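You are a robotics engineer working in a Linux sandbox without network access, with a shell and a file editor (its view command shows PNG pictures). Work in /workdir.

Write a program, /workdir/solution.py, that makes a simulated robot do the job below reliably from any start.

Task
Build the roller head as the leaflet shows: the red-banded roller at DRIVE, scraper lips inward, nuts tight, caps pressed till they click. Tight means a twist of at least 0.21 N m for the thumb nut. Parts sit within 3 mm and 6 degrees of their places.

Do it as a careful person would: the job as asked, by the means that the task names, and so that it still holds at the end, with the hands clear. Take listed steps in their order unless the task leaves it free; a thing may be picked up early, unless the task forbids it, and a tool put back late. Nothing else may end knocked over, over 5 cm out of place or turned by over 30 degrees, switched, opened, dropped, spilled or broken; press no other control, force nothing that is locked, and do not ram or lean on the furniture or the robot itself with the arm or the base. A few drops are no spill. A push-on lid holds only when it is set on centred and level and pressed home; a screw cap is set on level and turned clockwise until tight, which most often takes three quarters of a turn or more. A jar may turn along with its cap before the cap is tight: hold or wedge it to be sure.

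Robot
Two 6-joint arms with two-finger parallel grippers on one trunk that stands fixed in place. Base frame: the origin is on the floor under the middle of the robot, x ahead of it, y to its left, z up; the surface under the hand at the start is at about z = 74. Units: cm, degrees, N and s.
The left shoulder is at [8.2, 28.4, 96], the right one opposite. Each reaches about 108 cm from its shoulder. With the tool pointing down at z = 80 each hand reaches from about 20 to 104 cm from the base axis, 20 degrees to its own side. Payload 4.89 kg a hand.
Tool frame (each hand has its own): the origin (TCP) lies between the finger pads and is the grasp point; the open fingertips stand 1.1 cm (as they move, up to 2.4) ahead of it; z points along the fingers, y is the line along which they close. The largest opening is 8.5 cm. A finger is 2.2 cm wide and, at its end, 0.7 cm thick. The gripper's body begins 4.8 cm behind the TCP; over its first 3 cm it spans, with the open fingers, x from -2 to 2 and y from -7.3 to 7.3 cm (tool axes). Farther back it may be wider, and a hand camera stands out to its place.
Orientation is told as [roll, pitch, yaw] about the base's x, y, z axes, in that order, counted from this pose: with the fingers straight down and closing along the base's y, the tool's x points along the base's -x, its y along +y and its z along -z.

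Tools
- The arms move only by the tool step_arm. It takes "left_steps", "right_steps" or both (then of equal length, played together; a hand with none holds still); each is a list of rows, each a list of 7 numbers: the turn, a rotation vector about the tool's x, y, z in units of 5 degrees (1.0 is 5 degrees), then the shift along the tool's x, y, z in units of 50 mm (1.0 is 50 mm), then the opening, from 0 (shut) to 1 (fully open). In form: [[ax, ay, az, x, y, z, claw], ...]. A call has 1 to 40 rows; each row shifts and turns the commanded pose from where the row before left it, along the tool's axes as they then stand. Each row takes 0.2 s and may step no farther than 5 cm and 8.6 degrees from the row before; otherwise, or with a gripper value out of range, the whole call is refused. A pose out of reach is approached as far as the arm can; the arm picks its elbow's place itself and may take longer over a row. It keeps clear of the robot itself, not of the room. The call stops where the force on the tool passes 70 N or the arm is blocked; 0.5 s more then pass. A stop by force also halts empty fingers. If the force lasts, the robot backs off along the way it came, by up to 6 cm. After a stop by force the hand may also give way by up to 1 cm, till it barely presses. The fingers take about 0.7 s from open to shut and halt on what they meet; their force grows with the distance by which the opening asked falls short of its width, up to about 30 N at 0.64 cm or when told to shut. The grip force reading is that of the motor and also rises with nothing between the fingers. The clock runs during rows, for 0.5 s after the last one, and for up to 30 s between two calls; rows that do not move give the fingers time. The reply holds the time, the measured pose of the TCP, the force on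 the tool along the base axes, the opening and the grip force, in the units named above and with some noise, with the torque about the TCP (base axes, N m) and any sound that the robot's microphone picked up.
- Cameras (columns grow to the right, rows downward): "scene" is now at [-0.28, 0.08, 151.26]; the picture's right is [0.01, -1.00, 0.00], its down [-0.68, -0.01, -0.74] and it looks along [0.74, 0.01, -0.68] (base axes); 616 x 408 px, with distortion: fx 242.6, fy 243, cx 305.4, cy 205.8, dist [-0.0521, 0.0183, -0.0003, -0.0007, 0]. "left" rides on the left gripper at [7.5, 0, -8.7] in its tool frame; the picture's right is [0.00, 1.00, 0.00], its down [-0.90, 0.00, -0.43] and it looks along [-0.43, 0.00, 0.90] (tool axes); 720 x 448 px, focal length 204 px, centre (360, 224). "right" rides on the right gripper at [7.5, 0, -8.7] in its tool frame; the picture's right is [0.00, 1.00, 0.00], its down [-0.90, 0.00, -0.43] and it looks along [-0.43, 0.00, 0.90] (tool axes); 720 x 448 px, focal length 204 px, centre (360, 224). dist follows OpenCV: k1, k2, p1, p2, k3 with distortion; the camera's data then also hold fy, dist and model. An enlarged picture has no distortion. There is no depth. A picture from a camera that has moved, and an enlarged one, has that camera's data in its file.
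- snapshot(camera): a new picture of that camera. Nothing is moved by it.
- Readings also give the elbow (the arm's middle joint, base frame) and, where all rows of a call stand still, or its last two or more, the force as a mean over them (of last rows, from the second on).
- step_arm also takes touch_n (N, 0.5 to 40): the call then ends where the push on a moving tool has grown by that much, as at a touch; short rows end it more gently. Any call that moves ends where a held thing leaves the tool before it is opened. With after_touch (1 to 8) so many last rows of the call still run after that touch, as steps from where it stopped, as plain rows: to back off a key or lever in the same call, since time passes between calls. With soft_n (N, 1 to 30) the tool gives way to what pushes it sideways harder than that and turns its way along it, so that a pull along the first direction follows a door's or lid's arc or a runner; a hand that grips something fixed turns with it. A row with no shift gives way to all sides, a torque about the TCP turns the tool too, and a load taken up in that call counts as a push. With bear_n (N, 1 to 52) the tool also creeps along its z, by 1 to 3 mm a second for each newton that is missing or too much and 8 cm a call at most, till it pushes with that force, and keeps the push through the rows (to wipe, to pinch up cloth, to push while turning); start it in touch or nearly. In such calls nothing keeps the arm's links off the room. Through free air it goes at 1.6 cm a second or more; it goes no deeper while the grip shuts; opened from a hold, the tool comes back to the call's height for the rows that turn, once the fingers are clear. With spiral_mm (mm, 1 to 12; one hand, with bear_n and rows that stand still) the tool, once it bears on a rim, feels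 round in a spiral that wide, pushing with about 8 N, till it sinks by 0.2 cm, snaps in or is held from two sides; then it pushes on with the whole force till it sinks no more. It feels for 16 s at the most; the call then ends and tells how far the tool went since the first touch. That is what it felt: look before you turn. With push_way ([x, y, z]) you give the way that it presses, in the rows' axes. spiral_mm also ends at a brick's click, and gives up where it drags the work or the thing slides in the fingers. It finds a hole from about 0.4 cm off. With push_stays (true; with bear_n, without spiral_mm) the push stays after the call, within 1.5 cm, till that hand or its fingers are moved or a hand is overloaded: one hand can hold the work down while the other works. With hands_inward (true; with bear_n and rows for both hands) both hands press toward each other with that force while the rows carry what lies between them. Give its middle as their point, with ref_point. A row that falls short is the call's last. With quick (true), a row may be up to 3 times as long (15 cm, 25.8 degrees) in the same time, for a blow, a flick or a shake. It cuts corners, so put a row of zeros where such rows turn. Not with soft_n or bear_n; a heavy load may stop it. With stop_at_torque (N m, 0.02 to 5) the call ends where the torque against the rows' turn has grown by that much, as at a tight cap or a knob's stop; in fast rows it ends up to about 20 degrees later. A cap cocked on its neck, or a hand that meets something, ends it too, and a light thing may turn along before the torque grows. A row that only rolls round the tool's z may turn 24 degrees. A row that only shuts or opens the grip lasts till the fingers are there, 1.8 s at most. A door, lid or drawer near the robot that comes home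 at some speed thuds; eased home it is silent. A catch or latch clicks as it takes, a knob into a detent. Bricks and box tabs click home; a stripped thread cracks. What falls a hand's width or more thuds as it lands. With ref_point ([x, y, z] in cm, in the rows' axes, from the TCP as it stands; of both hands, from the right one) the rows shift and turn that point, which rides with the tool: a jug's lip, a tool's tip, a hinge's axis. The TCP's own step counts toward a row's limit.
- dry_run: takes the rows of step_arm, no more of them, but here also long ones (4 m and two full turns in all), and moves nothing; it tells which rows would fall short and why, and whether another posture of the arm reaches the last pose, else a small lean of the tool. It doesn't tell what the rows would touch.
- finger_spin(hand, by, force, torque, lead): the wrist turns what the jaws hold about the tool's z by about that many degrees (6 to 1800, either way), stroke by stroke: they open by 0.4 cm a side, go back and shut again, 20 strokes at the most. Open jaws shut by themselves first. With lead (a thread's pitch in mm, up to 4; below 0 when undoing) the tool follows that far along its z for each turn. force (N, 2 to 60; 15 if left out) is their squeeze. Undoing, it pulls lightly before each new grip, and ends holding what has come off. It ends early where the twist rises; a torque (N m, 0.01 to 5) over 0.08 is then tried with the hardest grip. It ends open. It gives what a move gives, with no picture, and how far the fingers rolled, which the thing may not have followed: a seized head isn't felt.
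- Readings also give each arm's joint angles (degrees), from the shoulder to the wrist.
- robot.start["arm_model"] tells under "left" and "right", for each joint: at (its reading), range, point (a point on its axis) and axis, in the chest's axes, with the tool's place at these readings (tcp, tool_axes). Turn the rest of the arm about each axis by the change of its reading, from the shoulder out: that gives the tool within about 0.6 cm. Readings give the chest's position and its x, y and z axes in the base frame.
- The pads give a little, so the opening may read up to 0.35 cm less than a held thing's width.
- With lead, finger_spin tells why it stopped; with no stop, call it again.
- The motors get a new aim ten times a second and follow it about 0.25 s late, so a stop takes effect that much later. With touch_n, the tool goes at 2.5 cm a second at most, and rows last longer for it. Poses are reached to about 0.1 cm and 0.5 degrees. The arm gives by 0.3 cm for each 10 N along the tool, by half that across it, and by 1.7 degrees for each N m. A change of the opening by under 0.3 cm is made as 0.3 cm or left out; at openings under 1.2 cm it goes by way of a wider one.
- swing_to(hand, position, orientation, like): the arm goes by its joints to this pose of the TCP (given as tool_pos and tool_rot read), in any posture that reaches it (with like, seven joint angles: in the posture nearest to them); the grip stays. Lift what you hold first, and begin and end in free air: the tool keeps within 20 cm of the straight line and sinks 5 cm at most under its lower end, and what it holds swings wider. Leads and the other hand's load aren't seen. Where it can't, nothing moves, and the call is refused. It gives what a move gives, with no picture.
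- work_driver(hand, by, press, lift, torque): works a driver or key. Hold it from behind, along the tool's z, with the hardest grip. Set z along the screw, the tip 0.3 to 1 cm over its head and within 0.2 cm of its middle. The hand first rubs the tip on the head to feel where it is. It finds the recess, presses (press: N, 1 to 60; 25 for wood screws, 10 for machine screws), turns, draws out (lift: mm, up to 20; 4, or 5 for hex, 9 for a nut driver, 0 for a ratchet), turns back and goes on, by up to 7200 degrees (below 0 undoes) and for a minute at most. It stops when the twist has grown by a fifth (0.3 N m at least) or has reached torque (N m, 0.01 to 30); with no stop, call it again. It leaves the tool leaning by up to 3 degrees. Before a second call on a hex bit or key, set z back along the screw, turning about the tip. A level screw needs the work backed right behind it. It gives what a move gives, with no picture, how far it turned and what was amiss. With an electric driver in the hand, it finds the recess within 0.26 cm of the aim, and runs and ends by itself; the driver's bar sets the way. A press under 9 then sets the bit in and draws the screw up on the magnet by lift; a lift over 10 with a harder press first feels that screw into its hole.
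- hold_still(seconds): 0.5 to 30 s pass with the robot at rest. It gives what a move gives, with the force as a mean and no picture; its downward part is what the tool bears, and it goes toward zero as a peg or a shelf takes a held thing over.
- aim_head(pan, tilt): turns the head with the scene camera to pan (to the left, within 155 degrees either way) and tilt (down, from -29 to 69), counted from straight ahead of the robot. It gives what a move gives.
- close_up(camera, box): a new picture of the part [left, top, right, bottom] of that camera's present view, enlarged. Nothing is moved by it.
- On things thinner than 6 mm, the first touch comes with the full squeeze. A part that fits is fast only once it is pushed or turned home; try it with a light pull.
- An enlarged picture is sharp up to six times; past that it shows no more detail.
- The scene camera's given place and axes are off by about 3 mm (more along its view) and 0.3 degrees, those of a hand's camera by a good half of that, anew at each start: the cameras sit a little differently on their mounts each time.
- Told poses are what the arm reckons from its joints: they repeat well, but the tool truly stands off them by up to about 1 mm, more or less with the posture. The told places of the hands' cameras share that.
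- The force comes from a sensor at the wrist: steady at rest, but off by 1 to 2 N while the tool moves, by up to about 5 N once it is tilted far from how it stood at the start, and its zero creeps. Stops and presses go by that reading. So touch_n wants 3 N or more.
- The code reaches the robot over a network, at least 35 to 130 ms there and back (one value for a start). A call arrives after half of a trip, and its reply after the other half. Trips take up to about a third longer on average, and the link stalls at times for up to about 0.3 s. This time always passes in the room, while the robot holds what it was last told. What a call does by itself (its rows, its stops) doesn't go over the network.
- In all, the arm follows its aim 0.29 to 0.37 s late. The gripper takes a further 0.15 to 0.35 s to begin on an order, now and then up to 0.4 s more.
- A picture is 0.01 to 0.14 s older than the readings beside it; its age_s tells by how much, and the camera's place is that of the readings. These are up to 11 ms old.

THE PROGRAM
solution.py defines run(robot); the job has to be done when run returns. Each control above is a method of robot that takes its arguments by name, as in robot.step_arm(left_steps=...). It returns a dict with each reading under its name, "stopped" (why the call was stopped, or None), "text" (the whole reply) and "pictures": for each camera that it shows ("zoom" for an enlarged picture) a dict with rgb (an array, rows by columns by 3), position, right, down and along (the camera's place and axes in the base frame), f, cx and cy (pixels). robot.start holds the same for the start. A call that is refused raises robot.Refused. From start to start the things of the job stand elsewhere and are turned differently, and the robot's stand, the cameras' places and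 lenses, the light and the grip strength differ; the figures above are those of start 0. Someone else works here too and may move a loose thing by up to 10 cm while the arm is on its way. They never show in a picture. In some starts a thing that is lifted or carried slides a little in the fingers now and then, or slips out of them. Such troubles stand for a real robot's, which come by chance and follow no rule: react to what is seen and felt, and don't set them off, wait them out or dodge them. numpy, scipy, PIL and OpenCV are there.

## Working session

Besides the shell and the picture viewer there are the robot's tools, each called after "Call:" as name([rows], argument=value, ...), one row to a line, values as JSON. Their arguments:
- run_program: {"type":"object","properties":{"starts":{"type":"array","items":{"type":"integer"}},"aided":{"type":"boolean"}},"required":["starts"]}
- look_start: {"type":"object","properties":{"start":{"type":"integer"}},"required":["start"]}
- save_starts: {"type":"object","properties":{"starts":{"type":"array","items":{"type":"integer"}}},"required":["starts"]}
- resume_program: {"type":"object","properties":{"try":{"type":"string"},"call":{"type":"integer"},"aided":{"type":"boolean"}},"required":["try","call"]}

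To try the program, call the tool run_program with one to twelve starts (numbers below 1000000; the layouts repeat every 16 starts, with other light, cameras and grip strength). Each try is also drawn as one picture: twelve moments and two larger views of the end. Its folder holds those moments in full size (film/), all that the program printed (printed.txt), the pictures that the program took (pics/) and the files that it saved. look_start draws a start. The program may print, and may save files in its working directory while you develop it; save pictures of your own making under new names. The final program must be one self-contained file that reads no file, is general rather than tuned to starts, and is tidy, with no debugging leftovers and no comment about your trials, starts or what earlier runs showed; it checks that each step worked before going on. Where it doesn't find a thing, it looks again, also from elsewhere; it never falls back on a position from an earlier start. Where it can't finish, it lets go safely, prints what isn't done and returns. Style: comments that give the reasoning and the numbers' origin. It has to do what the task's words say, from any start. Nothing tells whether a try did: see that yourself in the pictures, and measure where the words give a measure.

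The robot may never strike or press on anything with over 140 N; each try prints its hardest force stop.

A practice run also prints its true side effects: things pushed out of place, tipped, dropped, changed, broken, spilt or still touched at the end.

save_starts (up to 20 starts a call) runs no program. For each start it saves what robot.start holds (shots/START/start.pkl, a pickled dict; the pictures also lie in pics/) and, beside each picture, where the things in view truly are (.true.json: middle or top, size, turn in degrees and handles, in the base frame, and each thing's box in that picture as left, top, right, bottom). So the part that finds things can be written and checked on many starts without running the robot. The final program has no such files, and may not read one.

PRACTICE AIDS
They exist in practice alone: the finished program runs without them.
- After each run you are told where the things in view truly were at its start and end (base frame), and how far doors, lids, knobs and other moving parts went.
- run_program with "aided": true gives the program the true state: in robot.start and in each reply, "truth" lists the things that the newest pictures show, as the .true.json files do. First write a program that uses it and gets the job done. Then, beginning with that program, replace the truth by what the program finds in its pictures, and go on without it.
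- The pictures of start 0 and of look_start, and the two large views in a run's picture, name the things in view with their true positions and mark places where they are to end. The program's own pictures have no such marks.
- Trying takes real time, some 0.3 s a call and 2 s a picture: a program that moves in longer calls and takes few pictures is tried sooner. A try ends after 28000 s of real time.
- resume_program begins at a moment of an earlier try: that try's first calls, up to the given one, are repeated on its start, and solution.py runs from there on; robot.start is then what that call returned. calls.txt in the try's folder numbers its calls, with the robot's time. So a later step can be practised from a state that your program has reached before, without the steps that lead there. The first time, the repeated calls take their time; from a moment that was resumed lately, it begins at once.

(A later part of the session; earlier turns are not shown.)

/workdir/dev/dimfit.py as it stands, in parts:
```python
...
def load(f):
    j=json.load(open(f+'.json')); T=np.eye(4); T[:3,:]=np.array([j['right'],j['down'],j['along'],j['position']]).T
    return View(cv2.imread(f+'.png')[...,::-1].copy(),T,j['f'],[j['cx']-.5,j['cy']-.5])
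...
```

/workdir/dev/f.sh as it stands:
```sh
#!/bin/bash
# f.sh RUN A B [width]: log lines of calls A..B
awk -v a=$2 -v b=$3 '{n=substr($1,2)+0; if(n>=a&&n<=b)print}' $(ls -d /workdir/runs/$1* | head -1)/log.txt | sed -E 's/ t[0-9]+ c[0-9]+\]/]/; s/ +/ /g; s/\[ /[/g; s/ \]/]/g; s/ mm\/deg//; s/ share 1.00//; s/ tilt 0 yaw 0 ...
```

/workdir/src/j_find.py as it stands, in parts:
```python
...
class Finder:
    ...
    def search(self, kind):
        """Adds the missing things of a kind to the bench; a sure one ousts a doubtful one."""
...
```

View /workdir/dev/a.png

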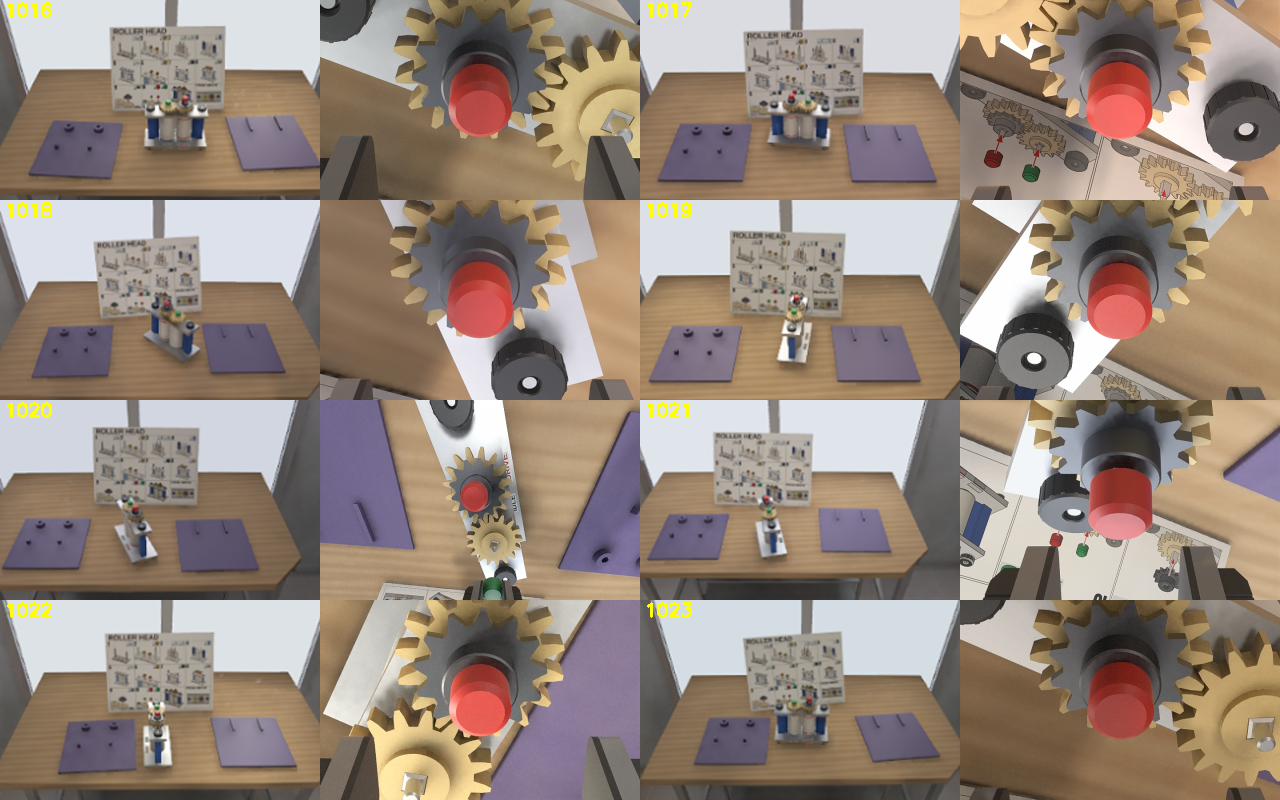

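```bash
cd /workdir && grep -n "def \|^class " solution.py | sed -n '150,260p'
```

```text
1208:    def gaps(self, poses, openings=None, without=()):
1218:    def room(self, poses):
1222:    def raised(self, pose, rise):
1229:    def sweep(self, a, b):
1240:    def route(self, goal):
1247:        def spare(way):
1254:        def climb(end, rise):
1282:    def travel(self, goal):
1291:    def parked(self):
1294:    def park(self):
1298:    def view(self, pose):
1304:    def look(self, points, margin=1.0):
1317:class Head:
1322:    def __init__(self, link):
1329:    def look(self, points):
1363:def tints(rgb):
1388:def paint(mask, view, thing, value):
1397:class Sighting(Thing):
1400:    def __init__(self, kind, guess, view, slack, belief):
1414:class Finder:
1417:    def __init__(self, view, bench, focus=None):
1424:    def piece(self, point, radius, without=(), scale=np.inf):
1433:    def table_outline(self):
1443:    def spots(self, kind):
1473:    def rested(self, kind, rest, pixel, verge=0.0):
1489:    def match(self, kind, poses, window, without=()):
1519:    def sight(self, kind, pose, without=()):
1544:    def banded(pose, view):
1556:    def best_at(self, kind, pixel, window, without=(), first=(), verge=0.0):
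1569:    def search(self, kind):
1590:    def search_mats(self):
1599:    def credible(self, seen, without=()):
1620:    def sees(self, thing):
1625:    def settles(self, seen):
1630:    def review(self, thing):
1647:    def review_frame(self):
1661:    def update(self):
1671:class Eyes:
1677:    def __init__(self, link, bench, arms):
1681:    def make_way(self, arm=None):
1687:    def survey(self):
1700:    def calibrate(self):
1742:    def follow_frame(self, attempt):
1754:    def read_labels(self, views):
1766:    def viewpoints(self, points, without=()):
1791:    def peephole(self, arm, hover, points):
1802:    def glance(self, arm, point):
1806:    def measure(self, thing, views, slack, belief, without=()):
1817:    def approach(self, points, without=(), attempt=0):
1831:    def inspect(self, points, without=(), attempt=0):
1834:    def confirm(self, thing, attempt):
1843:    def hunt(self, kind):
1863:    def find(self, kind):
1886:class Hold:
1892:    def __init__(self, kind, pose, width, cost=0.0):
1899:    def resembles(self, other):
1903:def holds_on(kind, width, band, spots, facings=(np.eye(4),), cost=0.0, beside=(0,)):
1947:def holds_of(kind):
1973:def crowding(gaps):
1978:def backed(tools, backs):
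1985:def lifted(tools, rises):
1991:class Berth:
2002:    def __init__(self, arm, thing, holds, pose, rise, drops=(0,), twists=(), grace=0.0):
2028:    def bounds(self):
2038:    def best(self, index, limit=np.inf):
2058:class Move:
2061:    def __init__(self, start, end, extra=0.0, seat=None):
2070:    def solve(self, limit=np.inf):
2089:def cheapest(moves, limit=np.inf):
2097:class Planner:
2103:    def __init__(self, bench, arms):
2108:    def berths(self, thing, pose, rise=LIFT, drops=(0,), twists=()):
2111:    def pickups(self, thing):
2121:    def free_places(self, thing, rest):
2145:    def drops(kind):
2150:    def wobble(kind):
2154:    def next_move(self, things, seats):
2172:    def detour(self, thing, starts, ends, limit):
2199:    def clearing(self, thing):
2207:    def unblocking(self, things):
2216:    def landing(self, arm, places, seat=None, drops=None):
2232:    def hover(arm, pose):
2238:    def refuges(self, arm):
2249:    def pressings(self, point, opening, rise, without=()):
2261:    def outlets(self, thing):
2278:    def sliding(self, thing):
2306:    def stroke(self, nut, seat):
2333:class Seat:
2338:    def __init__(self, bench, kind, x, z, top, yaw=0.0):
2348:    def name(self):
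2352:    def shaft(self):
2358:    def holds(self, thing):
2369:    def vacate(self):
2372:    def pose(self):
2378:def leaflet(bench):
2405:def following(kind, old, new):
2413:class Screwing:
2419:    def __init__(self, eyes, nut, arm, hold, bearings):
2424:    def twist(self):
2428:    def tool(self, angle):
2431:    def descent(self, angle):
2435:    def measure(self, spread):
2442:    def spin(self, stop):
2451:    def heave(self, force, torque):
2466:    def run(self):
2498:class Fitter:
2503:    def __init__(self, robot):
2512:    def pick(self, move):
2549:    def check_grasp(self, arm):
2568:    def slide(self, thing):
2589:    def put_down(self, arm, places, drops=None):
```

```bash
cd /workdir && sed -n 2300,2332p solution.py && sed -n 2410,2497p solution.py && sed -n 2690,2879p solution.py
```

```text
                if far > run_up + 1:
                    options.append((merit - cost + (far - run_up) / 2, (arm, tool, far * way, run_up)))
        if not options:
            raise Trouble(f"no way to get at the {thing.kind.name}")
        return max(options, key=lambda option: option[0])[1]

    def stroke(self, nut, seat):
        """The arm and hold that turn a nut farthest at a time, and the bearings that they pass."""
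        bearings, best = np.arange(360, -360, -8), (-np.inf, None)
        for arm, hold in itertools.product(self.arms, holds_of(NUT)):
            lean = angle_between(hold.pose[:3, 2], -Z)
            merit = -3 * lean - 100 * hold.cost - 20 * arm.parked  # in degrees of stroke, of 240 at most
            if lean > 45 or merit + 240 < best[0]:
                continue
            tools = shift(seat.pose()[:3, 3]) @ np.array(spins(-360, -8)) @ hold.pose
            high = lifted(tools, seat.depth)
            joints = arm.linkage.joints([tools, high, backed(high, hold.standoff)])
            free = (arm.linkage.usable(joints) & (joints[..., 2] > 22)).all(0)
            if free.any():
                free[free] = arm.gaps(tools[free], hold.opening, [nut]).min(0) > 0.25
            for is_free, run in itertools.groupby(zip(np.tile(free, 2), bearings), key=lambda pair: pair[0]):
                run = [angle for _, angle in run][:31]
                if is_free and len(run) > 4 and merit + run[0] - run[-1] > best[0]:
                    best = merit + run[0] - run[-1], (arm, hold, np.array(run))
        if best[1] is None:
            raise Trouble("no room to turn the nut")
        return best[1]


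# ---------------------------------------------------------------------------
# The leaflet
# ---------------------------------------------------------------------------

    return min(new @ kind.same, key=lambda pose: gap(pose, old)[1]) @ inverse(old)


class Screwing:
    """Runs a nut down stroke by stroke, about its own axis however the tool has to lean."""

    TIGHT = 0.25  # N m: the 0.21 asked for, and more than the 0.03 by which a reading scatters
    AIM = 0.3  # N m: about what the pads can give before they slip

    def __init__(self, eyes, nut, arm, hold, bearings):
        self.eyes, self.nut, self.arm, self.hold, self.bearings = eyes, nut, arm, hold, bearings
        self.twists = [0, 0]

    @property
    def twist(self):
        """The greatest twist that two readings bear out; one alone may be a jolt."""
        return sorted(self.twists)[-2]

    def tool(self, angle):
        return shift(self.nut.pose[:3, 3]) @ turn(Z, angle) @ self.hold.pose

    def descent(self, angle):
        """How the nut has gone down its thread when a stroke has come to this bearing."""
        return PITCH * (angle - self.bearings[0]) / 360 * Z

    def measure(self, spread):
        """Corrects the nut's place; False if it does not show there."""
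        nut = self.nut
        fit = self.eyes.measure(nut, [self.arm.look(nut.hull(), 0.5)], 0.2, stiffness(spread, 0.5))
        nut.pose = placed(nut.pose, fit.pose[:3, 3])
        return fit.score > FAINT

    def spin(self, stop):
        """One quick stroke: whether it met a torque of stop, and the bearing that it reached."""
        arm = self.arm
        free = arm.follow([shift(self.descent(angle)) @ self.tool(angle) for angle in self.bearings],
                          stop_at_torque=stop)
        reached = min(self.bearings, key=lambda angle: gap(self.tool(angle), arm.aim)[1])
        arm.wait(3)
        return not free, reached

    def heave(self, force, torque):
        """Turns by steps of 2 degrees and reads the twist, from the readings with open fingers.

        A torque stop would come late and then turn back.  Gives the same as spin.
        """
        arm, first = self.arm, len(self.twists)
        # Slipping pads have most purchase as they leave one of the nut's 12 flats; 40 degrees pass one.
        for reached in np.arange(self.bearings[0], self.bearings[-1], -2)[1:21]:
            arm.follow([self.tool(reached)] * 3)
            lever = (arm.pose[:3, 3] - self.nut.pose[:3, 3]) / 100
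            self.twists.append((arm.torque - torque + np.cross(lever, arm.force - force))[2])
            if self.twist > self.AIM:
                break
        return max(self.twists[first:]) > 0.1, reached

    def run(self):
        """Starts and ends with the open fingers round the nut."""
        arm, hold, bearings = self.arm, self.hold, self.bearings
        snug, stop, heaves = False, 0.12, 0
        for _ in range(int(3600 / np.ptp(bearings)) + 12):  # ten turns, where the thread needs about six
            arm.wait(2)
            force, torque = arm.force, arm.torque
            arm.open_to(0)
            if abs(arm.opening - hold.width) > 0.4:
                return
            if snug:
                snug, reached = self.heave(force, torque)
                heaves += snug
                if not snug:  # the stop was false: the reading also changes as a leaning tool goes round
                    stop = min(stop + 0.04, 0.24)
            else:
                snug, reached = self.spin(stop)
            held = arm.force
            arm.open_to(hold.opening)
            if self.twist > self.AIM or heaves > 3:
                return
            arm.wait(2)
            # The sideways pull tells how far the axis was missed; half of that is made good.
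            missed = GIVE * (held - arm.force) * [1, 1, 0]
            self.nut.pose = shift(missed / 2 + self.descent(reached)) @ self.nut.pose
            arm.follow([self.tool(angle) for angle in bearings[::-1] if angle > reached]
                       + [self.tool(bearings[0])] * 3)
            if not self.measure([0.002, 0.002, 0.1]):  # only its height is taken from the picture
                return
            arm.line(self.tool(bearings[0]))


            if np.linalg.norm(felt[:2]) > 2.5:  # more than the sensor's error: its guide pulls it aside
                arm.line(shift(GIVE * felt * [1, 1, 0]) @ arm.aim)
                arm.wait(2)
            elif searches < 4:
                self.search(arm, searches)
                searches += 1
            else:
                break
        return False

    @staticmethod
    def search(arm, attempt):
        """Feels for the way in, with the load bearing lightly on something."""
        height = arm.pose[2, 3]
        if attempt == 0:  # a firmer push, of about 15 N more, for a part that only rubs
            arm.line(shift(-0.45 * Z) @ arm.aim, 0.15)
        elif arm.load.kind in (GEAR, SPROCKET) and attempt != 2:  # corners of a square, or teeth
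            pressed = shift(-0.15 * Z) @ arm.aim
            for angle in np.array([1, 2, -1, -2, -3, 3, 4, -4, 0]) * attempt ** 0.5:
                arm.follow([turn_about(arm.load.pose[:3, 3], Z, angle) @ pressed] * 3)
                if arm.pose[2, 3] < height - 0.12:
                    break
        else:
            arm.follow([arm.aim] * 2, bear_n=10, spiral_mm=2 + attempt, push_way=(-arm.pose[2, :3]).tolist())

    def check_seat(self, arm, seat):
        """Looks whether a part is in its seat, and how far it has yet to go down."""
        thing, view = seat.part, arm.look(apply(seat.pose(), seat.kind.hull), 1.0)
        seated, fits = placed(thing.pose, seat.pose()[:3, 3]), []

        def merit(fit):  # a few edges may match by chance, so a fit that is mostly hidden counts less
            return fit.score * min(fit.share / max(0.6 * fits[0].share, 0.01), 1)

        lowest = np.clip(thing.pose[2, 3] - seated[2, 3], 0, seat.short)
        for height in np.arange(lowest, seat.depth + 0.5, 0.5):
            thing.pose = shift(height * Z) @ seated
            fits.append(self.eyes.measure(thing, [view], 0.25, stiffness([0.1, 0.1, 0.25], 3)))
            if merit(fits[-1]) > SURE:
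                break
        fit = max(fits, key=merit)
        off, tilt = fit.pose[:3, 3] - seated[:3, 3], angle_between(fit.pose[:3, 2], seated[:3, 2])
        if fit.score < 0.35 or np.linalg.norm(off[:2]) > 0.3 or tilt > 6:  # the task's 3 mm and 6 degrees
            seat.vacate()
            thing.pose, thing.inspected = seated, False
            raise Trouble(f"the {seat.name} is not in its place")
        thing.pose = fit.pose if seat.kind in (GEAR, NUT) or off[2] > self.HOME else seated
        seat.done = self.link.clicked if seat.kind in CAPS else off[2] < self.HOME and seat.kind is not NUT

    # ----- making it fast -----

    def press(self, seat):
        """Presses a part home with the fingertips: shut on a cap, else astride its shaft or stud."""
        thing, opening = seat.part, 0.0 if seat.kind in (*CAPS, PLATE) else 1.4
        top = apply(seat.pose(), Z * (BARREL_TOP if seat.kind in ROLLERS else seat.kind.height))
        rise = max(thing.pose[2, 3] - seat.pose()[2, 3], seat.depth) + 1.5
        ways = self.planner.pressings(top, opening, rise, [thing])
        if not ways:
            raise Trouble(f"no way to press on the {thing.kind.name}")
        _, arm, tool = ways[0]
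        self.eyes.make_way(arm)
        arm.spread(opening)
        arm.travel(shift(rise * Z) @ tool)
        arm.settle(shift(rise * Z) @ tool)
        for force in (15, 32) if seat.kind in CAPS else (15,):  # push fits take 30 N at the most
            arm.line(shift(-1.6 * Z) @ tool, 0.15, touch_n=force)
            if self.link.clicked:
                break
        arm.line(shift(rise * Z) @ tool, 1.0)
        arm.spread(5)
        self.check_seat(arm, seat)
        if not seat.done:
            if thing.pose[2, 3] - seat.pose()[2, 3] > self.HOME:  # it has caught on something: off again
                seat.vacate()
            raise Trouble(f"the {seat.name} did not go home")

    def tighten(self, seat):
        nut = seat.part
        arm, hold, bearings = self.planner.stroke(nut, seat)
        screwing, back = Screwing(self.eyes, nut, arm, hold, bearings), shift(0, 0, -hold.standoff)
        self.eyes.make_way(arm)
        arm.spread(hold.opening)
        arm.travel(screwing.tool(bearings[0]) @ back)
        if not screwing.measure(0.1):
            self.check_seat(arm, seat)
        arm.settle(screwing.tool(bearings[0]) @ back)
        arm.line(screwing.tool(bearings[0]), 0.5, touch_n=6)
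        screwing.run()
        arm.withdraw(hold)
        # A crossed thread is stiff too, so the nut must also be seen to be down on the plate.
        seat.done = screwing.twist > Screwing.TIGHT and nut.pose[2, 3] - seat.pose()[2, 3] < 0.3
        if not seat.done:
            raise Trouble(f"the {seat.name} is not tight")

    # ----- the whole job -----

    def advance(self, seats, attempt):
        """Does the next thing that these seats of one step call for."""
        started = [seat for seat in seats if seat.part]
        if started:
            (self.tighten if started[0].kind is NUT else self.press)(started[0])
            return
        things, strays = self.eyes.find(seats[0].kind), self.bench.strays()
        for seat, thing in itertools.product(seats, things):
            if thing.inspected and seat.holds(thing):
                arm = self.eyes.approach(apply(thing.pose, thing.kind.core), [thing], attempt)
                seat.part, thing.built = thing, True
                self.check_seat(arm, seat)
                return
        # What has fallen on the frame comes first, or it would be built in.
        things = [thing for thing in strays if thing in things] or strays or things
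        wanted = [seat for seat in seats if seat.kind is things[0].kind]
        move = self.planner.next_move(things, wanted) if wanted else self.planner.clearing(things[0])
        if not move and all(thing.inspected for thing in things):
            move = self.planner.unblocking(things)
        thing = move.thing if move else min(things, key=lambda thing: thing.inspected)
        if not thing.inspected:
            self.eyes.confirm(thing, attempt)
        elif not move:
            believed = thing.middle
            self.eyes.confirm(thing, attempt)  # it may only seem to lie badly
            if thing.inspected and np.linalg.norm(thing.middle - believed) < 0.5:
                self.slide(thing)
        else:
            self.carry_out(move)

    def carry_out(self, move):
        try:
            if not self.pick(move):
                return
            if move.seat:
                self.fit(move.arm, move.seat)
            else:
                self.put_down(move.arm, [(move.end.pose, 0)])
        except Trouble:
            move.thing.failed.append(move.hold)
            raise

    def recover(self):
        """Frees the hands and takes them out of the way."""
        for arm in self.arms:
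            with contextlib.suppress(Dropped):
                arm.escape()
                if arm.load:
                    self.put_down(arm, self.planner.refuges(arm), (0, 0.4, 1, 2, 3))
            arm.park()

    def work(self, seats):
        """Keeps at one step till it is done; False if it will not be."""
        patience, failed, self.bench.seats = 16, False, seats
        for attempt in range(40):
            try:
                if failed:
                    self.recover()
                    self.eyes.survey()
                frame, = self.eyes.find(FRAME)
                if not self.eyes.calibrated:
                    self.eyes.calibrate()
                elif failed or not frame.inspected:  # a mishap may have nudged it
                    self.eyes.follow_frame(attempt)
                failed = False
                self.advance([seat for seat in seats if not seat.done], attempt)
            except Exception as trouble:  # whatever it was, the hands must be got clear
                print(f"Setback: {trouble}.")
                patience, failed = patience - getattr(trouble, "weight", 1), True
            if patience <= 0 or all(seat.done for seat in seats):
                break
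        return all(seat.done for seat in seats)

    def finish(self):
        """Leaves the hands empty and clear, whatever has happened."""
        for attempt in range(4):
                for arm in self.arms:
                    if arm.load and attempt > 1:  # no place was found for it: down till it rests
                        arm.line(placed(arm.aim, [*arm.aim[:2, 3], self.bench.height]), 0.5, touch_n=5)
                        arm.withdraw(arm.hold)
                self.recover()
                return

    def build(self):
        for seats in self.steps:  # each rests on the one before, so a failed step ends the job
            if not all(seat.done for seat in seats) and not self.work(seats):
                break
        self.finish()
        undone = [seat.name for seats in self.steps for seat in seats if not seat.done]
        print(f"Not done: {', '.join(undone)}." if undone else "The roller head is built.")


def run(robot):
    Fitter(robot).build()
```

```bash
cd /workdir && head -c 1500 runs/037_start1023/calls.txt; echo; grep -n -i "spin\|torque" runs/037_start1023/calls.txt | head -60; ls runs/037_start1023/pics | wc -l
```

```text
1 1.1 s aim_head
2 1.1 s snapshot
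3 4.2 s step_arm
4 7.7 s step_arm
5 7.7 s close_up
6 7.9 s close_up
7 8.0 s close_up
8 8.1 s close_up
9 8.1 s close_up
10 8.2 s close_up
11 8.3 s close_up
12 8.4 s close_up
13 28.0 s step_arm
14 28.1 s close_up
15 31.8 s step_arm
16 31.9 s close_up
17 35.6 s step_arm
18 35.6 s close_up
19 39.4 s step_arm
20 39.4 s close_up
21 44.8 s step_arm
22 49.8 s step_arm
23 49.9 s close_up
24 53.6 s step_arm
25 53.6 s close_up
26 57.4 s step_arm
27 57.4 s close_up
28 61.1 s step_arm
29 61.2 s close_up
30 67.0 s step_arm
31 67.0 s close_up
32 69.7 s step_arm
33 71.9 s step_arm
34 72.0 s close_up
35 72.2 s close_up
36 73.5 s step_arm
37 74.9 s step_arm
38 76.3 s step_arm
39 77.8 s step_arm
40 80.0 s step_arm
41 81.0 s step_arm
42 82.3 s step_arm
43 84.7 s step_arm
44 84.8 s close_up
45 86.9 s step_arm
46 86.9 s close_up
47 87.0 s close_up
48 87.1 s close_up
49 89.4 s step_arm
50 89.5 s close_up
51 91.0 s step_arm
52 92.4 s step_arm
53 95.1 s step_arm
54 96.3 s step_arm
55 98.0 s step_arm
56 100.0 s step_arm
57 100.0 s close_up
58 101.4 s step_arm
59 104.5 s step_arm
60 106.7 s step_arm
61 106.7 s close_up
62 106.9 s close_up
63 107.8 s step_arm
64 109.2 s step_arm
65 111.4 s step_arm
66 112.6 s step_arm
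67 113.8 s step_arm
68 116.3 s step_arm
69 116.3 s close_up
70 119.8 s step_arm
71 119.8 s close_up
72 120.0 s close_up
73 120.0 s close_up
74 122.3 s step_arm
75 122.4 s close_up
76 123.9 s step_arm
77 126.7 s step_arm
78 127.9 s step_arm
79 129.4 s step_
460
```

```bash
cd /workdir && cat dev/build.sh; cat dev/s.sh; cat dev/g.sh; ls dev; ls runs/037_start1023/pics | head -5; ls runs/037_start1023/pics | tail -5; python - <<'E'
import json,glob
import numpy as np
fs=sorted(glob.glob('runs/037_start1023/pics/*.json'))
for f in fs[100:]:
    d=json.load(open(f))
    print(f.split('/')[-1], np.round(d.get('position'),1), round(d.get('f',0)))
E
```

```text
#!/bin/bash
# build.sh final | build.sh [extra files after src, e.g. experiments]
cd /workdir
if [ "$1" = final ]; then cat src/*.py | grep -v -e '^ *LOG(' -e '# DEV$' > solution.py
else cat src/*.py "$@" dev/rec.py > solution.py; fi
python -m py_compile solution.py && wc -l solution.py
#!/bin/bash
# s.sh RUNGLOB...: troubles and notable events (P=extra grep pattern)
for d in "$@"; do for r in $(ls -d /workdir/runs/$d*); do echo "== $(basename $r) $(tail -1 $r/log.txt | cut -d']' -f1)"; grep -h -E "TROUBLE|FORCED|DRAG|SEARCH [1-9]|regrasp|MOVE .* None${P:+|$P}" $r/log.txt | sed -E 's/ t[0-9]+ c[0-9]+\]/]/; s/ +/ /g; s/\[ /[/g; s/ \]/]/g; s/np.float64\(([0-9]\.[0-9]{0,2})[0-9]*\)/\1/g; s/([0-9]\.[0-9])[0-9]+/\1/g; s/TROUBLE/!/; s/ out of the fingers//; s/FORCED //; s/ from \[[^]]*\]//; s/Traceback.*//; s/ at the (.)[A-Z]* end/-\1/' | cut -c1-100 | uniq -f1 -c | sed -E 's/^ +1 //; s/^ +/x/' | head -${N:-24} | paste -sd';' ; done; done
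#!/bin/bash
# g.sh RUN A B [width] [max lines]: log lines without the chatter
/workdir/dev/f.sh $1 $2 $3 ${4:-140} | grep -v -E 'settle|review|\] red [-0-9]|^\[[0-9]+\] *$|CHECKPOINT' | sed -E 's/np.float64\(([0-9]\.[0-9]{0,2})[0-9]*\)/\1/g; s/measure /m /; s/score /s/; s/ share / h/' | head -${5:-40}
a.png
b.png
benches
build.sh
d1.txt
d2.txt
dimfit.py
dimfit2.py
dims.py
dims2.py
drop.py
drop2.py
dry.py
dry_after.txt
dry_before.txt
ed.py
endv.py
env.py
exp.py
f.sh
final_v1.py
fr.py
g.sh
l_plan_new.py
lay.png
lay.py
lg.sh
mkb.py
mont.py
pb.py
rec.py
resume.txt
s.sh
slips.py
src_c4
src_c5
src_c6
src_c7
src_c8
src_c9
st.py
st2.py
st3.py
st4.py
st5.py
t.py
t1.py
t2.py
t3.py
t4.py
t5.py
t6.py
tf.py
th.py
tm.py
tp.py
why.py
x.py
x1.py
x2.py
x3.py
x4.py
x5.py
x6.py
x7.py
xlib.py
000_left.json
000_left.png
000_right.json
000_right.png
000_scene.json
923_zoom.png
931_zoom.json
931_zoom.png
939_zoom.json
939_zoom.png
333_zoom.json [78.2  1.3 99. ] 1224
337_zoom.json [ 66.7 -21.7  87.8] 327
338_zoom.json [ 66.7 -21.7  87.8] 1224
346_zoom.json [ 67.4 -21.7  87.4] 1224
349_zoom.json [ 81.7 -14.1 101. ] 1224
350_zoom.json [ 81.7 -14.1 101. ] 1224
351_zoom.json [ 81.7 -14.1 101. ] 453
353_zoom.json [ 79.  -14.4  99.9] 1224
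361_zoom.json [ 79.4  -4.2 101.8] 1224
363_zoom.json [ 94.6 -10.6 102.9] 1224
374_zoom.json [ 94.7 -10.6  99.3] 1224
384_zoom.json [ 94.7 -10.6  99.2] 1224
393_zoom.json [ 94.7 -10.6  99.1] 1224
403_zoom.json [ 94.7 -10.6  99. ] 1224
413_zoom.json [ 94.6 -10.6  98.9] 1224
422_zoom.json [ 94.7 -10.6  98.8] 1224
432_zoom.json [ 94.7 -10.6  98.8] 1224
441_zoom.json [ 94.7 -10.6  98.6] 1224
451_zoom.json [ 94.6 -10.6  98.7] 1224
478_zoom.json [ 94.7 -10.7  98.6] 1224
492_zoom.json [ 66.9 -18.4  95.3] 437
496_zoom.json [ 61.7 -18.2  88.2] 325
497_zoom.json [ 61.7 -18.2  88.2] 1224
505_zoom.json [ 62.4 -18.5  87.5] 1224
508_zoom.json [ 81.1   6.1 101.2] 1224
509_zoom.json [ 81.1   6.1 101.2] 1224
510_zoom.json [ 81.1   6.1 101.2] 510
512_zoom.json [ 78.5   6.3 100.3] 1224
520_zoom.json [ 83.7  15.2 101.7] 1224
523_zoom.json [ 81.5  -1.1 101.6] 1224
534_zoom.json [81.6 -0.9 98. ] 1224
544_zoom.json [81.7 -0.8 98. ] 1224
553_zoom.json [81.8 -0.9 97.9] 1224
558_zoom.json [ -0.2  -0.  151.3] 1399
559_zoom.json [ -0.2   0.  151.3] 1389
560_zoom.json [ -0.2   0.  151.3] 1400
561_zoom.json [ -0.2  -0.  151.3] 1396
562_zoom.json [ -0.2  -0.  151.3] 1394
563_zoom.json [ -0.2  -0.  151.3] 1399
564_zoom.json [ -0.2   0.  151.3] 1383
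565_zoom.json [ -0.2  -0.  151.3] 1400
569_zoom.json [ 76.6   3.9 108.9] 560
572_zoom.json [ 81.4  -1.5 101.3] 1224
584_zoom.json [81.7 -0.8 98. ] 1224
593_zoom.json [81.8 -0.9 97.8] 1224
603_zoom.json [81.8 -1.  97.8] 1224
612_zoom.json [81.8 -0.9 97.8] 1224
621_zoom.json [81.8 -1.  97.6] 1224
631_zoom.json [81.8 -0.9 97.7] 1224
640_zoom.json [81.8 -0.9 97.6] 1224
645_zoom.json [ -0.2  -0.  151.3] 1399
646_zoom.json [ -0.2  -0.  151.3] 1389
647_zoom.json [ -0.2   0.  151.3] 1400
648_zoom.json [ -0.2   0.  151.3] 1396
649_zoom.json [ -0.2  -0.  151.3] 1394
650_zoom.json [ -0.2  -0.  151.3] 1399
651_zoom.json [ -0.2   0.  151.3] 1383
652_zoom.json [ -0.2  -0.  151.3] 1400
655_zoom.json [ 79.6  -6.3 110.8] 477
658_zoom.json [ 81.3  -1.6 101. ] 1224
670_zoom.json [81.6 -0.8 97.6] 1224
679_zoom.json [81.6 -0.9 97.5] 1224
684_zoom.json [ -0.2  -0.  151.3] 1399
685_zoom.json [ -0.2  -0.  151.3] 1389
686_zoom.json [ -0.2  -0.  151.3] 1400
687_zoom.json [ -0.2  -0.  151.3] 1396
688_zoom.json [ -0.2  -0.  151.3] 1394
689_zoom.json [ -0.2  -0.  151.3] 1399
690_zoom.json [ -0.2  -0.  151.3] 1383
691_zoom.json [ -0.2  -0.  151.3] 1400
694_zoom.json [ 86.6   7.  110.8] 499
698_zoom.json [ 80.4  -0.5 100.9] 1224
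708_zoom.json [80.8  0.1 97.5] 1224
717_zoom.json [80.8  0.1 97.4] 1224
722_zoom.json [ -0.2  -0.  151.3] 1399
723_zoom.json [ -0.2  -0.  151.3] 1389
724_zoom.json [ -0.2  -0.  151.3] 1400
725_zoom.json [ -0.2  -0.  151.3] 1396
726_zoom.json [ -0.2  -0.  151.3] 1394
727_zoom.json [ -0.2  -0.  151.3] 1399
728_zoom.json [ -0.2  -0.  151.3] 1383
729_zoom.json [ -0.2  -0.  151.3] 1400
731_zoom.json [ 85.5  -6.8 112.1] 851
735_zoom.json [ 81.1  -1.3 100.8] 1224
746_zoom.json [81.6 -0.8 97.4] 1224
755_zoom.json [81.6 -0.8 97.3] 1224
783_zoom.json [81.6 -0.8 97.4] 1224
794_zoom.json [64.9  7.2 87. ] 312
795_zoom.json [64.9  7.2 87. ] 1120
802_zoom.json [65.6  7.4 86.6] 947
804_zoom.json [ 80.2   6.2 102.1] 951
805_zoom.json [ 80.2   6.2 102.2] 1224
806_zoom.json [ 80.2   6.2 102.2] 400
808_zoom.json [ 82.    8.  101.1] 952
814_zoom.json [ 81.7   8.6 100.7] 965
817_zoom.json [ 77.3 -34.7  87.8] 321
818_zoom.json [ 77.3 -34.8  87.8] 1151
827_zoom.json [ 77.8 -35.2  87.4] 969
829_zoom.json [ 86.6 -13.2 103.7] 971
830_zoom.json [ 86.6 -13.2 103.7] 1224
831_zoom.json [ 86.6 -13.2 103.7] 405
833_zoom.json [ 84.2 -13.4 102.7] 971
846_zoom.json [ 85.7 -14.5 100.8] 977
849_zoom.json [ 66.  -15.8  87.8] 335
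850_zoom.json [ 66.  -15.8  87.8] 1224
858_zoom.json [ 66.4 -15.6  87.2] 1224
860_zoom.json [ 81.5  -8.5 104.4] 1224
861_zoom.json [ 81.5  -8.5 104.4] 1224
862_zoom.json [ 81.5  -8.5 104.4] 517
864_zoom.json [ 78.8  -8.4 103.3] 1224
870_zoom.json [ 78.3  -8.6 102.9] 1224
874_zoom.json [ 62.8 -41.2  95. ] 438
877_zoom.json [ 60.4 -38.2  87.5] 329
878_zoom.json [ 60.4 -38.2  87.5] 1224
886_zoom.json [ 61.1 -38.3  86.8] 1224
888_zoom.json [ 81.3  -8.4 104.1] 1224
889_zoom.json [ 81.3  -8.4 104.1] 1224
890_zoom.json [ 81.3  -8.4 104.1] 521
892_zoom.json [ 78.8  -8.4 103.1] 1224
899_zoom.json [ 78.2  -8.6 104.1] 1224
906_zoom.json [ 79.9  -8.2 104.4] 1224
908_zoom.json [ 64.2 -37.5  86.5] 320
909_zoom.json [ 64.2 -37.5  86.5] 1224
917_zoom.json [ 65.4 -37.8  86.1] 1224
919_zoom.json [ 78.6  -3.8 100.2] 1224
920_zoom.json [ 78.6  -3.8 100.2] 1224
921_zoom.json [ 78.6  -3.8 100.2] 379
923_zoom.json [ 78.6  -3.8 100.2] 1224
931_zoom.json [ 77.5  -4.4 101. ] 1224
939_zoom.json [ 80.3  -3.4 103. ] 1224
```

```bash
cd /workdir && python - <<'E'
import cv2, numpy as np
ids=[523,534,544,553,584,593,603,612,621,631,640,670,679,708,717,746,755,783]
ims=[]
for i in ids:
    im=cv2.imread(f'runs/037_start1023/pics/{i}_zoom.png')
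    im=cv2.resize(im,(220,200)); cv2.putText(im,str(i),(3,18),0,0.6,(0,255,255),2); ims.append(im)
cv2.imwrite('dev/a.png',np.vstack([np.hstack(ims[k:k+6]) for k in range(0,18,6)]))
E
sed -n 548,560p runs/037_start1023/calls.txt; sed -n 636,646p runs/037_start1023/calls.txt; sed -n 755,790p runs/037_start1023/calls.txt | paste -sd' '
```

```text
548 978.1 s step_arm
549 979.1 s step_arm
550 983.8 s step_arm
551 983.8 s close_up
552 984.7 s step_arm
553 985.8 s step_arm
554 987.2 s step_arm
555 991.9 s step_arm
556 993.1 s step_arm
557 994.4 s step_arm
558 995.4 s step_arm
559 1000.1 s step_arm
560 1000.1 s close_up
636 1126.6 s close_up
637 1126.7 s close_up
638 1128.8 s step_arm
639 1134.5 s step_arm
640 1134.5 s close_up
641 1137.2 s step_arm
642 1142.7 s step_arm
643 1142.7 s close_up
644 1144.2 s step_arm
645 1146.3 s step_arm
646 1147.3 s step_arm
755 1317.1 s step_arm 756 1319.2 s step_arm 757 1319.2 s close_up 758 1325.1 s step_arm 759 1329.4 s step_arm 760 1329.4 s close_up 761 1329.7 s close_up 762 1331.0 s step_arm 763 1332.4 s step_arm 764 1333.9 s step_arm 765 1335.9 s step_arm 766 1336.9 s step_arm 767 1338.8 s step_arm 768 1341.2 s step_arm 769 1341.2 s close_up 770 1345.4 s step_arm 771 1345.5 s close_up 772 1345.7 s close_up 773 1345.7 s close_up 774 1347.7 s step_arm 775 1347.7 s close_up 776 1349.2 s step_arm 777 1350.7 s step_arm 778 1354.3 s step_arm 779 1355.5 s step_arm 780 1357.4 s step_arm 781 1358.6 s step_arm 782 1359.7 s step_arm 783 1360.9 s step_arm 784 1362.9 s step_arm 785 1364.2 s step_arm 786 1366.0 s step_arm 787 1368.0 s step_arm 788 1368.1 s close_up 789 1372.0 s step_arm 790 1376.0 s step_arm
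```

View /workdir/dev/a.png

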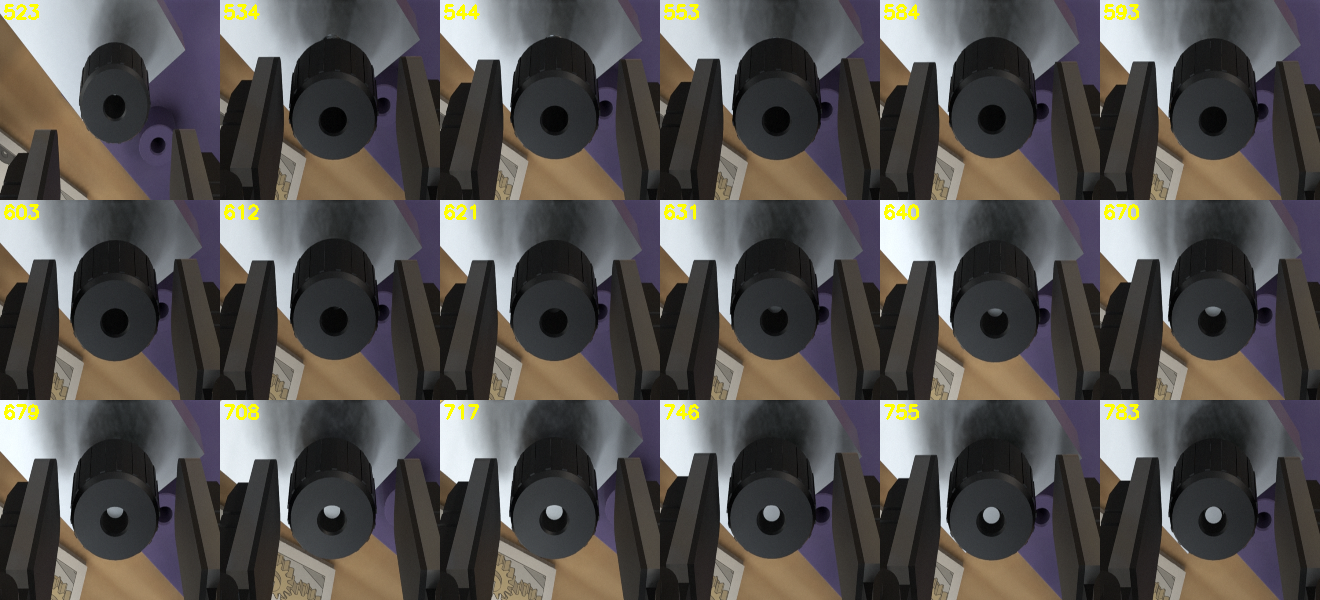

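```bash
cd /workdir && cp solution.py dev/final_v2.py && dev/build.sh && grep -n "LOG" src/*.py | sed -n 1,60p | cut -c1-170
```

```text
2964 solution.py
src/h_arm.py:23:        if "heard" in reply: LOG("  HEARD", reply["heard"])  # DEV
src/h_arm.py:98:                if "as much as was asked" not in reply["stopped"]: LOG("  STOP", reply["stopped"])  # DEV
src/h_arm.py:120:            LOG("      settle", error * [10, 10, 10, 1, 1, 1])
src/j_find.py:199:        LOG("     red", round(np.median(tones.max(1) - tones[:, 0]), 2))
src/j_find.py:227:        LOG("   ", *[seen for seen in found if seen and seen.score > 0.35])
src/j_find.py:241:        LOG("   ", *[seen for row in table for seen in row])
src/j_find.py:288:        LOG("    review", seen, "moved", seen.middle - thing.middle)
src/j_find.py:300:        LOG("    frame", seen, seen.middle - frame.middle)
src/k_eyes.py:61:            LOG("lens", change, "residual", np.abs([miss - row @ change for row, miss in zip(rows, misses)]).max(0))
src/k_eyes.py:94:        LOG("labels", redness)
src/k_eyes.py:147:        LOG(f"    measure {thing.kind.name} score {fit.score:.2f} share {fit.share:.2f} mm/deg", difference(fit.pose, thing.pose) * [10, 10, 10, 1, 1, 1
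src/n_work.py:67:        LOG("  twists", np.array(self.twists[first:]))
src/n_work.py:92:            LOG("  stroke", snug, bearings[0] - reached, "force", held - arm.force, "high", round(self.nut.pose[2, 3], 2))
src/n_work.py:135:            LOG("  replan", distance, angle)
src/n_work.py:141:        LOG("  at", difference(arm.pose, tool) * [10, 10, 10, 1, 1, 1])
src/n_work.py:144:        LOG("  gripped", arm.opening, hold.width, arm.force, self.link.reply[f"{arm.hand}_grip_force"])
src/n_work.py:172:            LOG("    regrasp", fit.score, difference(fit.pose, thing.pose))
src/n_work.py:180:        LOG("DRAG", thing.kind.name, arm.hand, tool[:3, 3], tool[:3, 2], stroke, run_up)
src/n_work.py:210:        LOG("  put down", drop, difference(arm.pose, tool) * [10, 10, 10, 1, 1, 1], arm.force)
src/n_work.py:277:            LOG("  mesh", angle)
src/n_work.py:299:            LOG("  lowered", difference(arm.pose @ arm.grasp, goal) * [10, 10, 10, 1, 1, 1], felt, arm.torque, bool(self.link.reply["stopped"]))
src/n_work.py:317:        LOG("  SEARCH", attempt)
src/n_work.py:351:        LOG("  seat", seat.name, off * 10, seat.done)
src/n_work.py:370:            LOG("  pressed", difference(arm.pose, tool)[:3] * 10, arm.force, self.link.clicked)
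src/n_work.py:384:        LOG("STROKES", arm.hand, angle_between(hold.pose[:3, 2], -Z), hold.cost, bearings[[0, -1]])
src/n_work.py:395:        LOG("  tight", sorted(screwing.twists)[-3:], nut.pose[2, 3] - seat.pose()[2, 3])
src/n_work.py:423:        if move: LOG("MOVE" if thing.inspected else "PLAN", thing.kind.name, move.arm.hand, move.seat and move.seat.name, round(move.cost, 1), "lean", r
src/n_work.py:472:                LOG("TROUBLE", trouble, "" if isinstance(trouble, Trouble) else _tb.format_exc())
```

Call:
run_program(starts=[1023], aided=true)

```text
start 1023: the program ran to its end; ended at 1425 s after 848 calls; force stops 0; side effects: none; picture: runs/038_start1023/film.png
truly, at the start (base frame, cm): roller head frame middle [87.6, -2.0, 81.3], turned -93.0 degrees; bronze bush middle [75.5, 44.8, 74.9], turned 49.0 degrees; bronze bush middle [96.8, -5.4, 74.9], turned 136.0 degrees; bronze bush middle [97.5, 2.4, 74.9], turned 10.0 degrees; bronze bush middle [86.5, 46.3, 74.9], turned -92.0 degrees; idle roller middle [94.6, 47.8, 76.5], turned -179.0 degrees; roller scraper middle [79.8, 35.0, 79.6], turned -3.0 degrees; nylon gear middle [74.4, 4.8, 74.7], turned -116.0 degrees; drive roller middle [85.9, 16.1, 83.0], turned -156.0 degrees; roller scraper middle [79.7, 19.1, 79.6], turned -94.0 degrees; nylon gear middle [86.0, -39.5, 75.5], turned -84.0 degrees; bearing plate middle [95.9, -38.0, 76.3], turned -84.0 degrees; chain sprocket middle [70.5, -7.2, 74.7], turned 154.0 degrees; thumb nut middle [76.4, -19.2, 74.8], turned -32.0 degrees; green shaft cap middle [75.2, -40.3, 75.5], turned 76.0 degrees; thumb nut middle [68.7, -25.2, 74.8], turned 141.0 degrees
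truly, at the end (base frame, cm): roller head frame middle [87.6, -2.0, 81.3], turned -93.0 degrees; bronze bush middle [87.7, 0.5, 87.1], turned 1.0 degrees; bronze bush middle [87.5, -4.7, 76.1], turned -52.0 degrees; idle roller middle [87.7, 0.5, 82.9], turned -49.0 degrees; roller scraper middle [87.3, -9.1, 81.0], turned 87.0 degrees; nylon gear middle [87.7, 0.5, 88.7], turned -138.0 degrees; drive roller middle [87.4, -4.7, 83.6], turned -170.0 degrees; roller scraper middle [87.9, 5.1, 81.0], turned -93.0 degrees; nylon gear middle [87.4, -4.7, 88.7], turned -81.0 degrees; bearing plate middle [87.6, -2.1, 86.7], turned 87.0 degrees; chain sprocket middle [87.5, -4.7, 90.1], turned -170.0 degrees; thumb nut middle [87.2, -10.0, 88.0], turned -45.0 degrees; green shaft cap middle [87.7, 0.5, 90.2], turned 132.0 degrees; thumb nut middle [88.0, 5.9, 88.0], turned 153.0 degrees; red shaft cap middle [87.4, -4.7, 91.6], turned -43.0 degrees
Setback: the bush is no longer where it was.
The roller head is built.
```

```bash
cd /workdir && grep -E "STROKES|measure nut|stroke|tight|twists" runs/038_start1023/log.txt | sed -E 's/ t[0-9]+ c[0-9]+\]/]/; s/ +/ /g' | cut -c1-130 | tail -62; sed -n 140,150p src/k_eyes.py; grep -n "FAINT\b\|^SURE" src/*.py | head; echo; echo 'score distribution of in-stroke measures'; python - <<'E'
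import glob,re,numpy as np
for r in sorted(glob.glob('/workdir/runs/03[0-8]*/log.txt')):
    L=open(r).read().split('\n'); s=[]
    for a,b in zip(L,L[1:]):
        if '  stroke' in a and 'measure nut' in b: s.append(float(re.search(r'score ([-0-9.]+)',b).group(1)))
    if s: print(r.split('/')[-2], len(s), min(s), np.median(s), end=' | ')
E
```

```text
[397] measure nut score 0.52 share 1.00 mm/deg [ 0. 0.01 0.11 -0.16 -0.73 -0. ]
[404] stroke False 240 force [-0.39 -0.26 -0.03] high 87.68
[406] measure nut score 0.50 share 1.00 mm/deg [ 0. 0. 0.01 -0.39 -0.82 -0. ]
[413] stroke False 240 force [-0.09 -0.09 0.04] high 87.59
[415] measure nut score 0.52 share 1.00 mm/deg [ 0. 0.01 -0.24 -0.94 -0.74 0. ]
[422] stroke False 240 force [-0.07 -0.19 0.07] high 87.49
[424] measure nut score 0.50 share 1.00 mm/deg [-0. -0. 0.44 -0.11 -0.97 -0. ]
[431] stroke False 240 force [-0.34 -0.1 -0.37] high 87.45
[433] measure nut score 0.50 share 1.00 mm/deg [ 0. 0.01 -0.6 -0.88 -0.64 0. ]
[440] stroke True 184 force [0.18 0.34 0.21] high 87.31
[442] measure nut score 0.54 share 1.00 mm/deg [-0. 0.01 0.32 -0.72 -0.82 0. ]
[465] twists [0.1 0.09 0.12 0.14 0.13 0.16 0.12 0.19 0.22 0.21 0.11 0.15 0.07 0.11 0.02 0.03 0.04 0.15 0.26 0.29]
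[467] stroke True 40 force [ 0.2 -0.21 0.12] high 87.27
[469] measure nut score 0.55 share 1.00 mm/deg [-0. 0.01 0.12 -0.86 -0.81 0. ]
[476] twists [0.16 0.21 0.31 0.33]
[479] tight [np.float64(0.29007073357275787), np.float64(0.310324794589858), np.float64(0.3301133806110491)] 0.1554682175202089
[485] measure nut score 0.62 share 1.00 mm/deg [-0.56 0.31 0.47 0.28 0.41 -0. ]
[493] measure nut score 0.67 share 0.75 mm/deg [ 0.81 0.86 0.23 0.08 -0.2 -0. ]
[495] measure nut score 0.72 share 0.75 mm/deg [ 0.04 -0.11 -0.04 -0.31 0.01 -0. ]
[499] measure nut score 0.67 share 0.75 mm/deg [ 0.23 0.02 -0.18 0.12 -0.12 0. ]
[507] measure nut score 0.57 share 1.00 mm/deg [0.56 0.56 0.88 0.41 1.11 0. ]
[507] measure nut score 0.56 share 1.00 mm/deg [ 0.58 0.59 -4.11 0.45 1.04 0. ]
[507] measure nut score 0.56 share 1.00 mm/deg [ 0.58 0.6 -9.09 0.48 1. 0. ]
[508] STROKES left 9.999999999999975 0.029999999999999957 [ 48 -88]
[511] measure nut score 0.57 share 1.00 mm/deg [-0.29 -1.34 -0.21 -0.81 -0.05 0.01]
[520] stroke False 136 force [-0.51 4.93 0.05] high 88.04
[522] measure nut score 0.60 share 1.00 mm/deg [ 0.01 -0.01 -0.06 -0.25 -0.03 0. ]
[529] stroke False 136 force [3.33 2.44 0.27] high 87.99
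[531] measure nut score 0.62 share 1.00 mm/deg [ 0.01 -0.01 -0.14 -0.27 -0.32 0. ]
[538] stroke False 136 force [1.65 2.29 0.42] high 87.93
[540] measure nut score 0.60 share 1.00 mm/deg [ 0.01 -0.02 -0.34 -0.09 -0.37 -0. ]
[547] stroke False 136 force [0.7 3.02 0.52] high 87.84
[549] measure nut score 0.57 share 1.00 mm/deg [-0. -0.01 -0.29 0.03 -0.45 -0. ]
[556] stroke False 136 force [ 1.82 -0.36 0.39] high 87.77
[558] measure nut score 0.57 share 1.00 mm/deg [-0.01 0. 0.19 -0.17 -0.75 -0. ]
[565] stroke False 136 force [ 1.48 -1.29 2.61] high 87.74
[567] measure nut score 0.53 share 1.00 mm/deg [-0.03 0.01 0.02 -0.63 -1.22 -0. ]
[574] stroke False 136 force [ 1. -0.17 0.01] high 87.7
[576] measure nut score 0.60 share 1.00 mm/deg [-0.02 0.01 -0.02 -0.29 -0.86 -0. ]
[583] stroke False 136 force [ 1.47 -0.38 0.01] high 87.65
[585] measure nut score 0.50 share 1.00 mm/deg [-0.03 0.02 -0.03 -0.47 -1.26 -0. ]
[592] stroke False 136 force [ 0.44 -0.28 0.01] high 87.6
[594] measure nut score 0.54 share 1.00 mm/deg [-0.01 0. -0.06 -0.19 -0.84 -0. ]
[601] stroke False 136 force [ 1.36 -0.39 0.01] high 87.54
[603] measure nut score 0.52 share 1.00 mm/deg [-0.01 -0.01 0.13 -0.22 -0.72 -0. ]
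[610] stroke False 136 force [-1.27 -0.04 -0.13] high 87.51
[612] measure nut score 0.49 share 1.00 mm/deg [-0.03 0.01 -0.28 -0.67 -1.39 -0. ]
[619] stroke False 136 force [ 0.73 0.01 -0.01] high 87.43
[621] measure nut score 0.58 share 1.00 mm/deg [-0.02 0.01 0.08 -0.2 -0.95 -0. ]
[628] stroke False 136 force [ 1.04 -0.38 -0.01] high 87.4
[630] measure nut score 0.52 share 1.00 mm/deg [-0.03 0.02 -0.02 -0.36 -1.16 -0. ]
[637] stroke False 136 force [ 0.72 0.41 -0.12] high 87.35
[639] measure nut score 0.48 share 1.00 mm/deg [-0.02 0. -0.18 -0.41 -1.36 -0. ]
[646] stroke False 136 force [ 0.42 -0.12 0.33] high 87.28
[648] measure nut score 0.49 share 1.00 mm/deg [-0.01 -0. 0. -0.21 -1.09 -0. ]
[655] stroke True 64 force [-0.1 0.44 -0.06] high 87.23
[657] measure nut score 0.48 share 1.00 mm/deg [-0.01 -0. -0. -0.18 -1.08 -0.01]
[680] twists [ 0.09 0.07 0.11 0.08 0.1 0.14 0.13 0.08 0.1 -0. 0.06 0.14 0.17 0.21 0.17 0.22 0.27 0.23 0.26 0.29]
[682] stroke True 40 force [-0.39 -0.21 0.05] high 87.21
[684] measure nut score 0.51 share 1.00 mm/deg [-0.01 0. 0.41 -0.33 -1.1 -0. ]
[690] twists [0.22 0.31 0.37]
[693] tight [np.float64(0.2897724763568945), np.float64(0.31093976213173236), np.float64(0.3709530853913899)] 0.06492854627082068
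        others = [(other.kind.shape, other.pose) for other in self.bench.things
                  if other not in (thing, *without) and other.kind not in FIXTURES
                  and np.linalg.norm(other.middle - thing.middle) < other.kind.radius + thing.kind.radius + 8]
        views = [View(view.rgb, view.pose, view.focal, view.centre, view.blockers + others) for view in views]
        # A wide pull can draw a thing that has not moved onto the wrong edges, so a narrow one competes.
        fit = max((Fit(thing.kind.shape, thing.pose, views, pull, belief) for pull in (0.05, slack)),
                  key=lambda fit: fit.score)
        LOG(f"    measure {thing.kind.name} score {fit.score:.2f} share {fit.share:.2f} mm/deg", difference(fit.pose, thing.pose) * [10, 10, 10, 1, 1, 1])
        return fit

    def approach(self, points, without=(), attempt=0):
src/g_bench.py:9:SURE = 0.6  # more than shadows and reflections give
src/g_bench.py:12:FAINT = 0.28  # the same for a black nut between black fingers
src/n_work.py:43:        return fit.score > FAINT
src/n_work.py:173:        if fit.score < (FAINT if thing.kind is NUT else SHOWN):

score distribution of in-stroke measures
030_start232 26 0.43 0.535 | 030_start233 25 0.46 0.55 | 030_start234 39 0.43 0.51 | 030_start235 43 0.39 0.54 | 030_start236 26 0.38 0.57 | 030_start237 38 0.47 0.56 | 030_start239 26 0.41 0.53 | 031_start238 28 0.39 0.46499999999999997 | 034_start1006 28 0.33 0.425 | 034_start1010 18 0.5 0.55 | 034_start240 19 0.49 0.59 | 034_start241 24 0.38 0.47 | 034_start243 23 0.35 0.5 | 034_start244 30 0.51 0.61 | 034_start245 19 0.51 0.59 | 034_start246 50 0.52 0.57 | 036_start247 19 0.47 0.54 | 036_start249 25 0.57 0.62 | 036_start250 36 0.46 0.55 | 036_start252 27 0.41 0.49 | 036_start253 43 0.39 0.53 | 038_start1023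 27 0.48 0.52 | 
```

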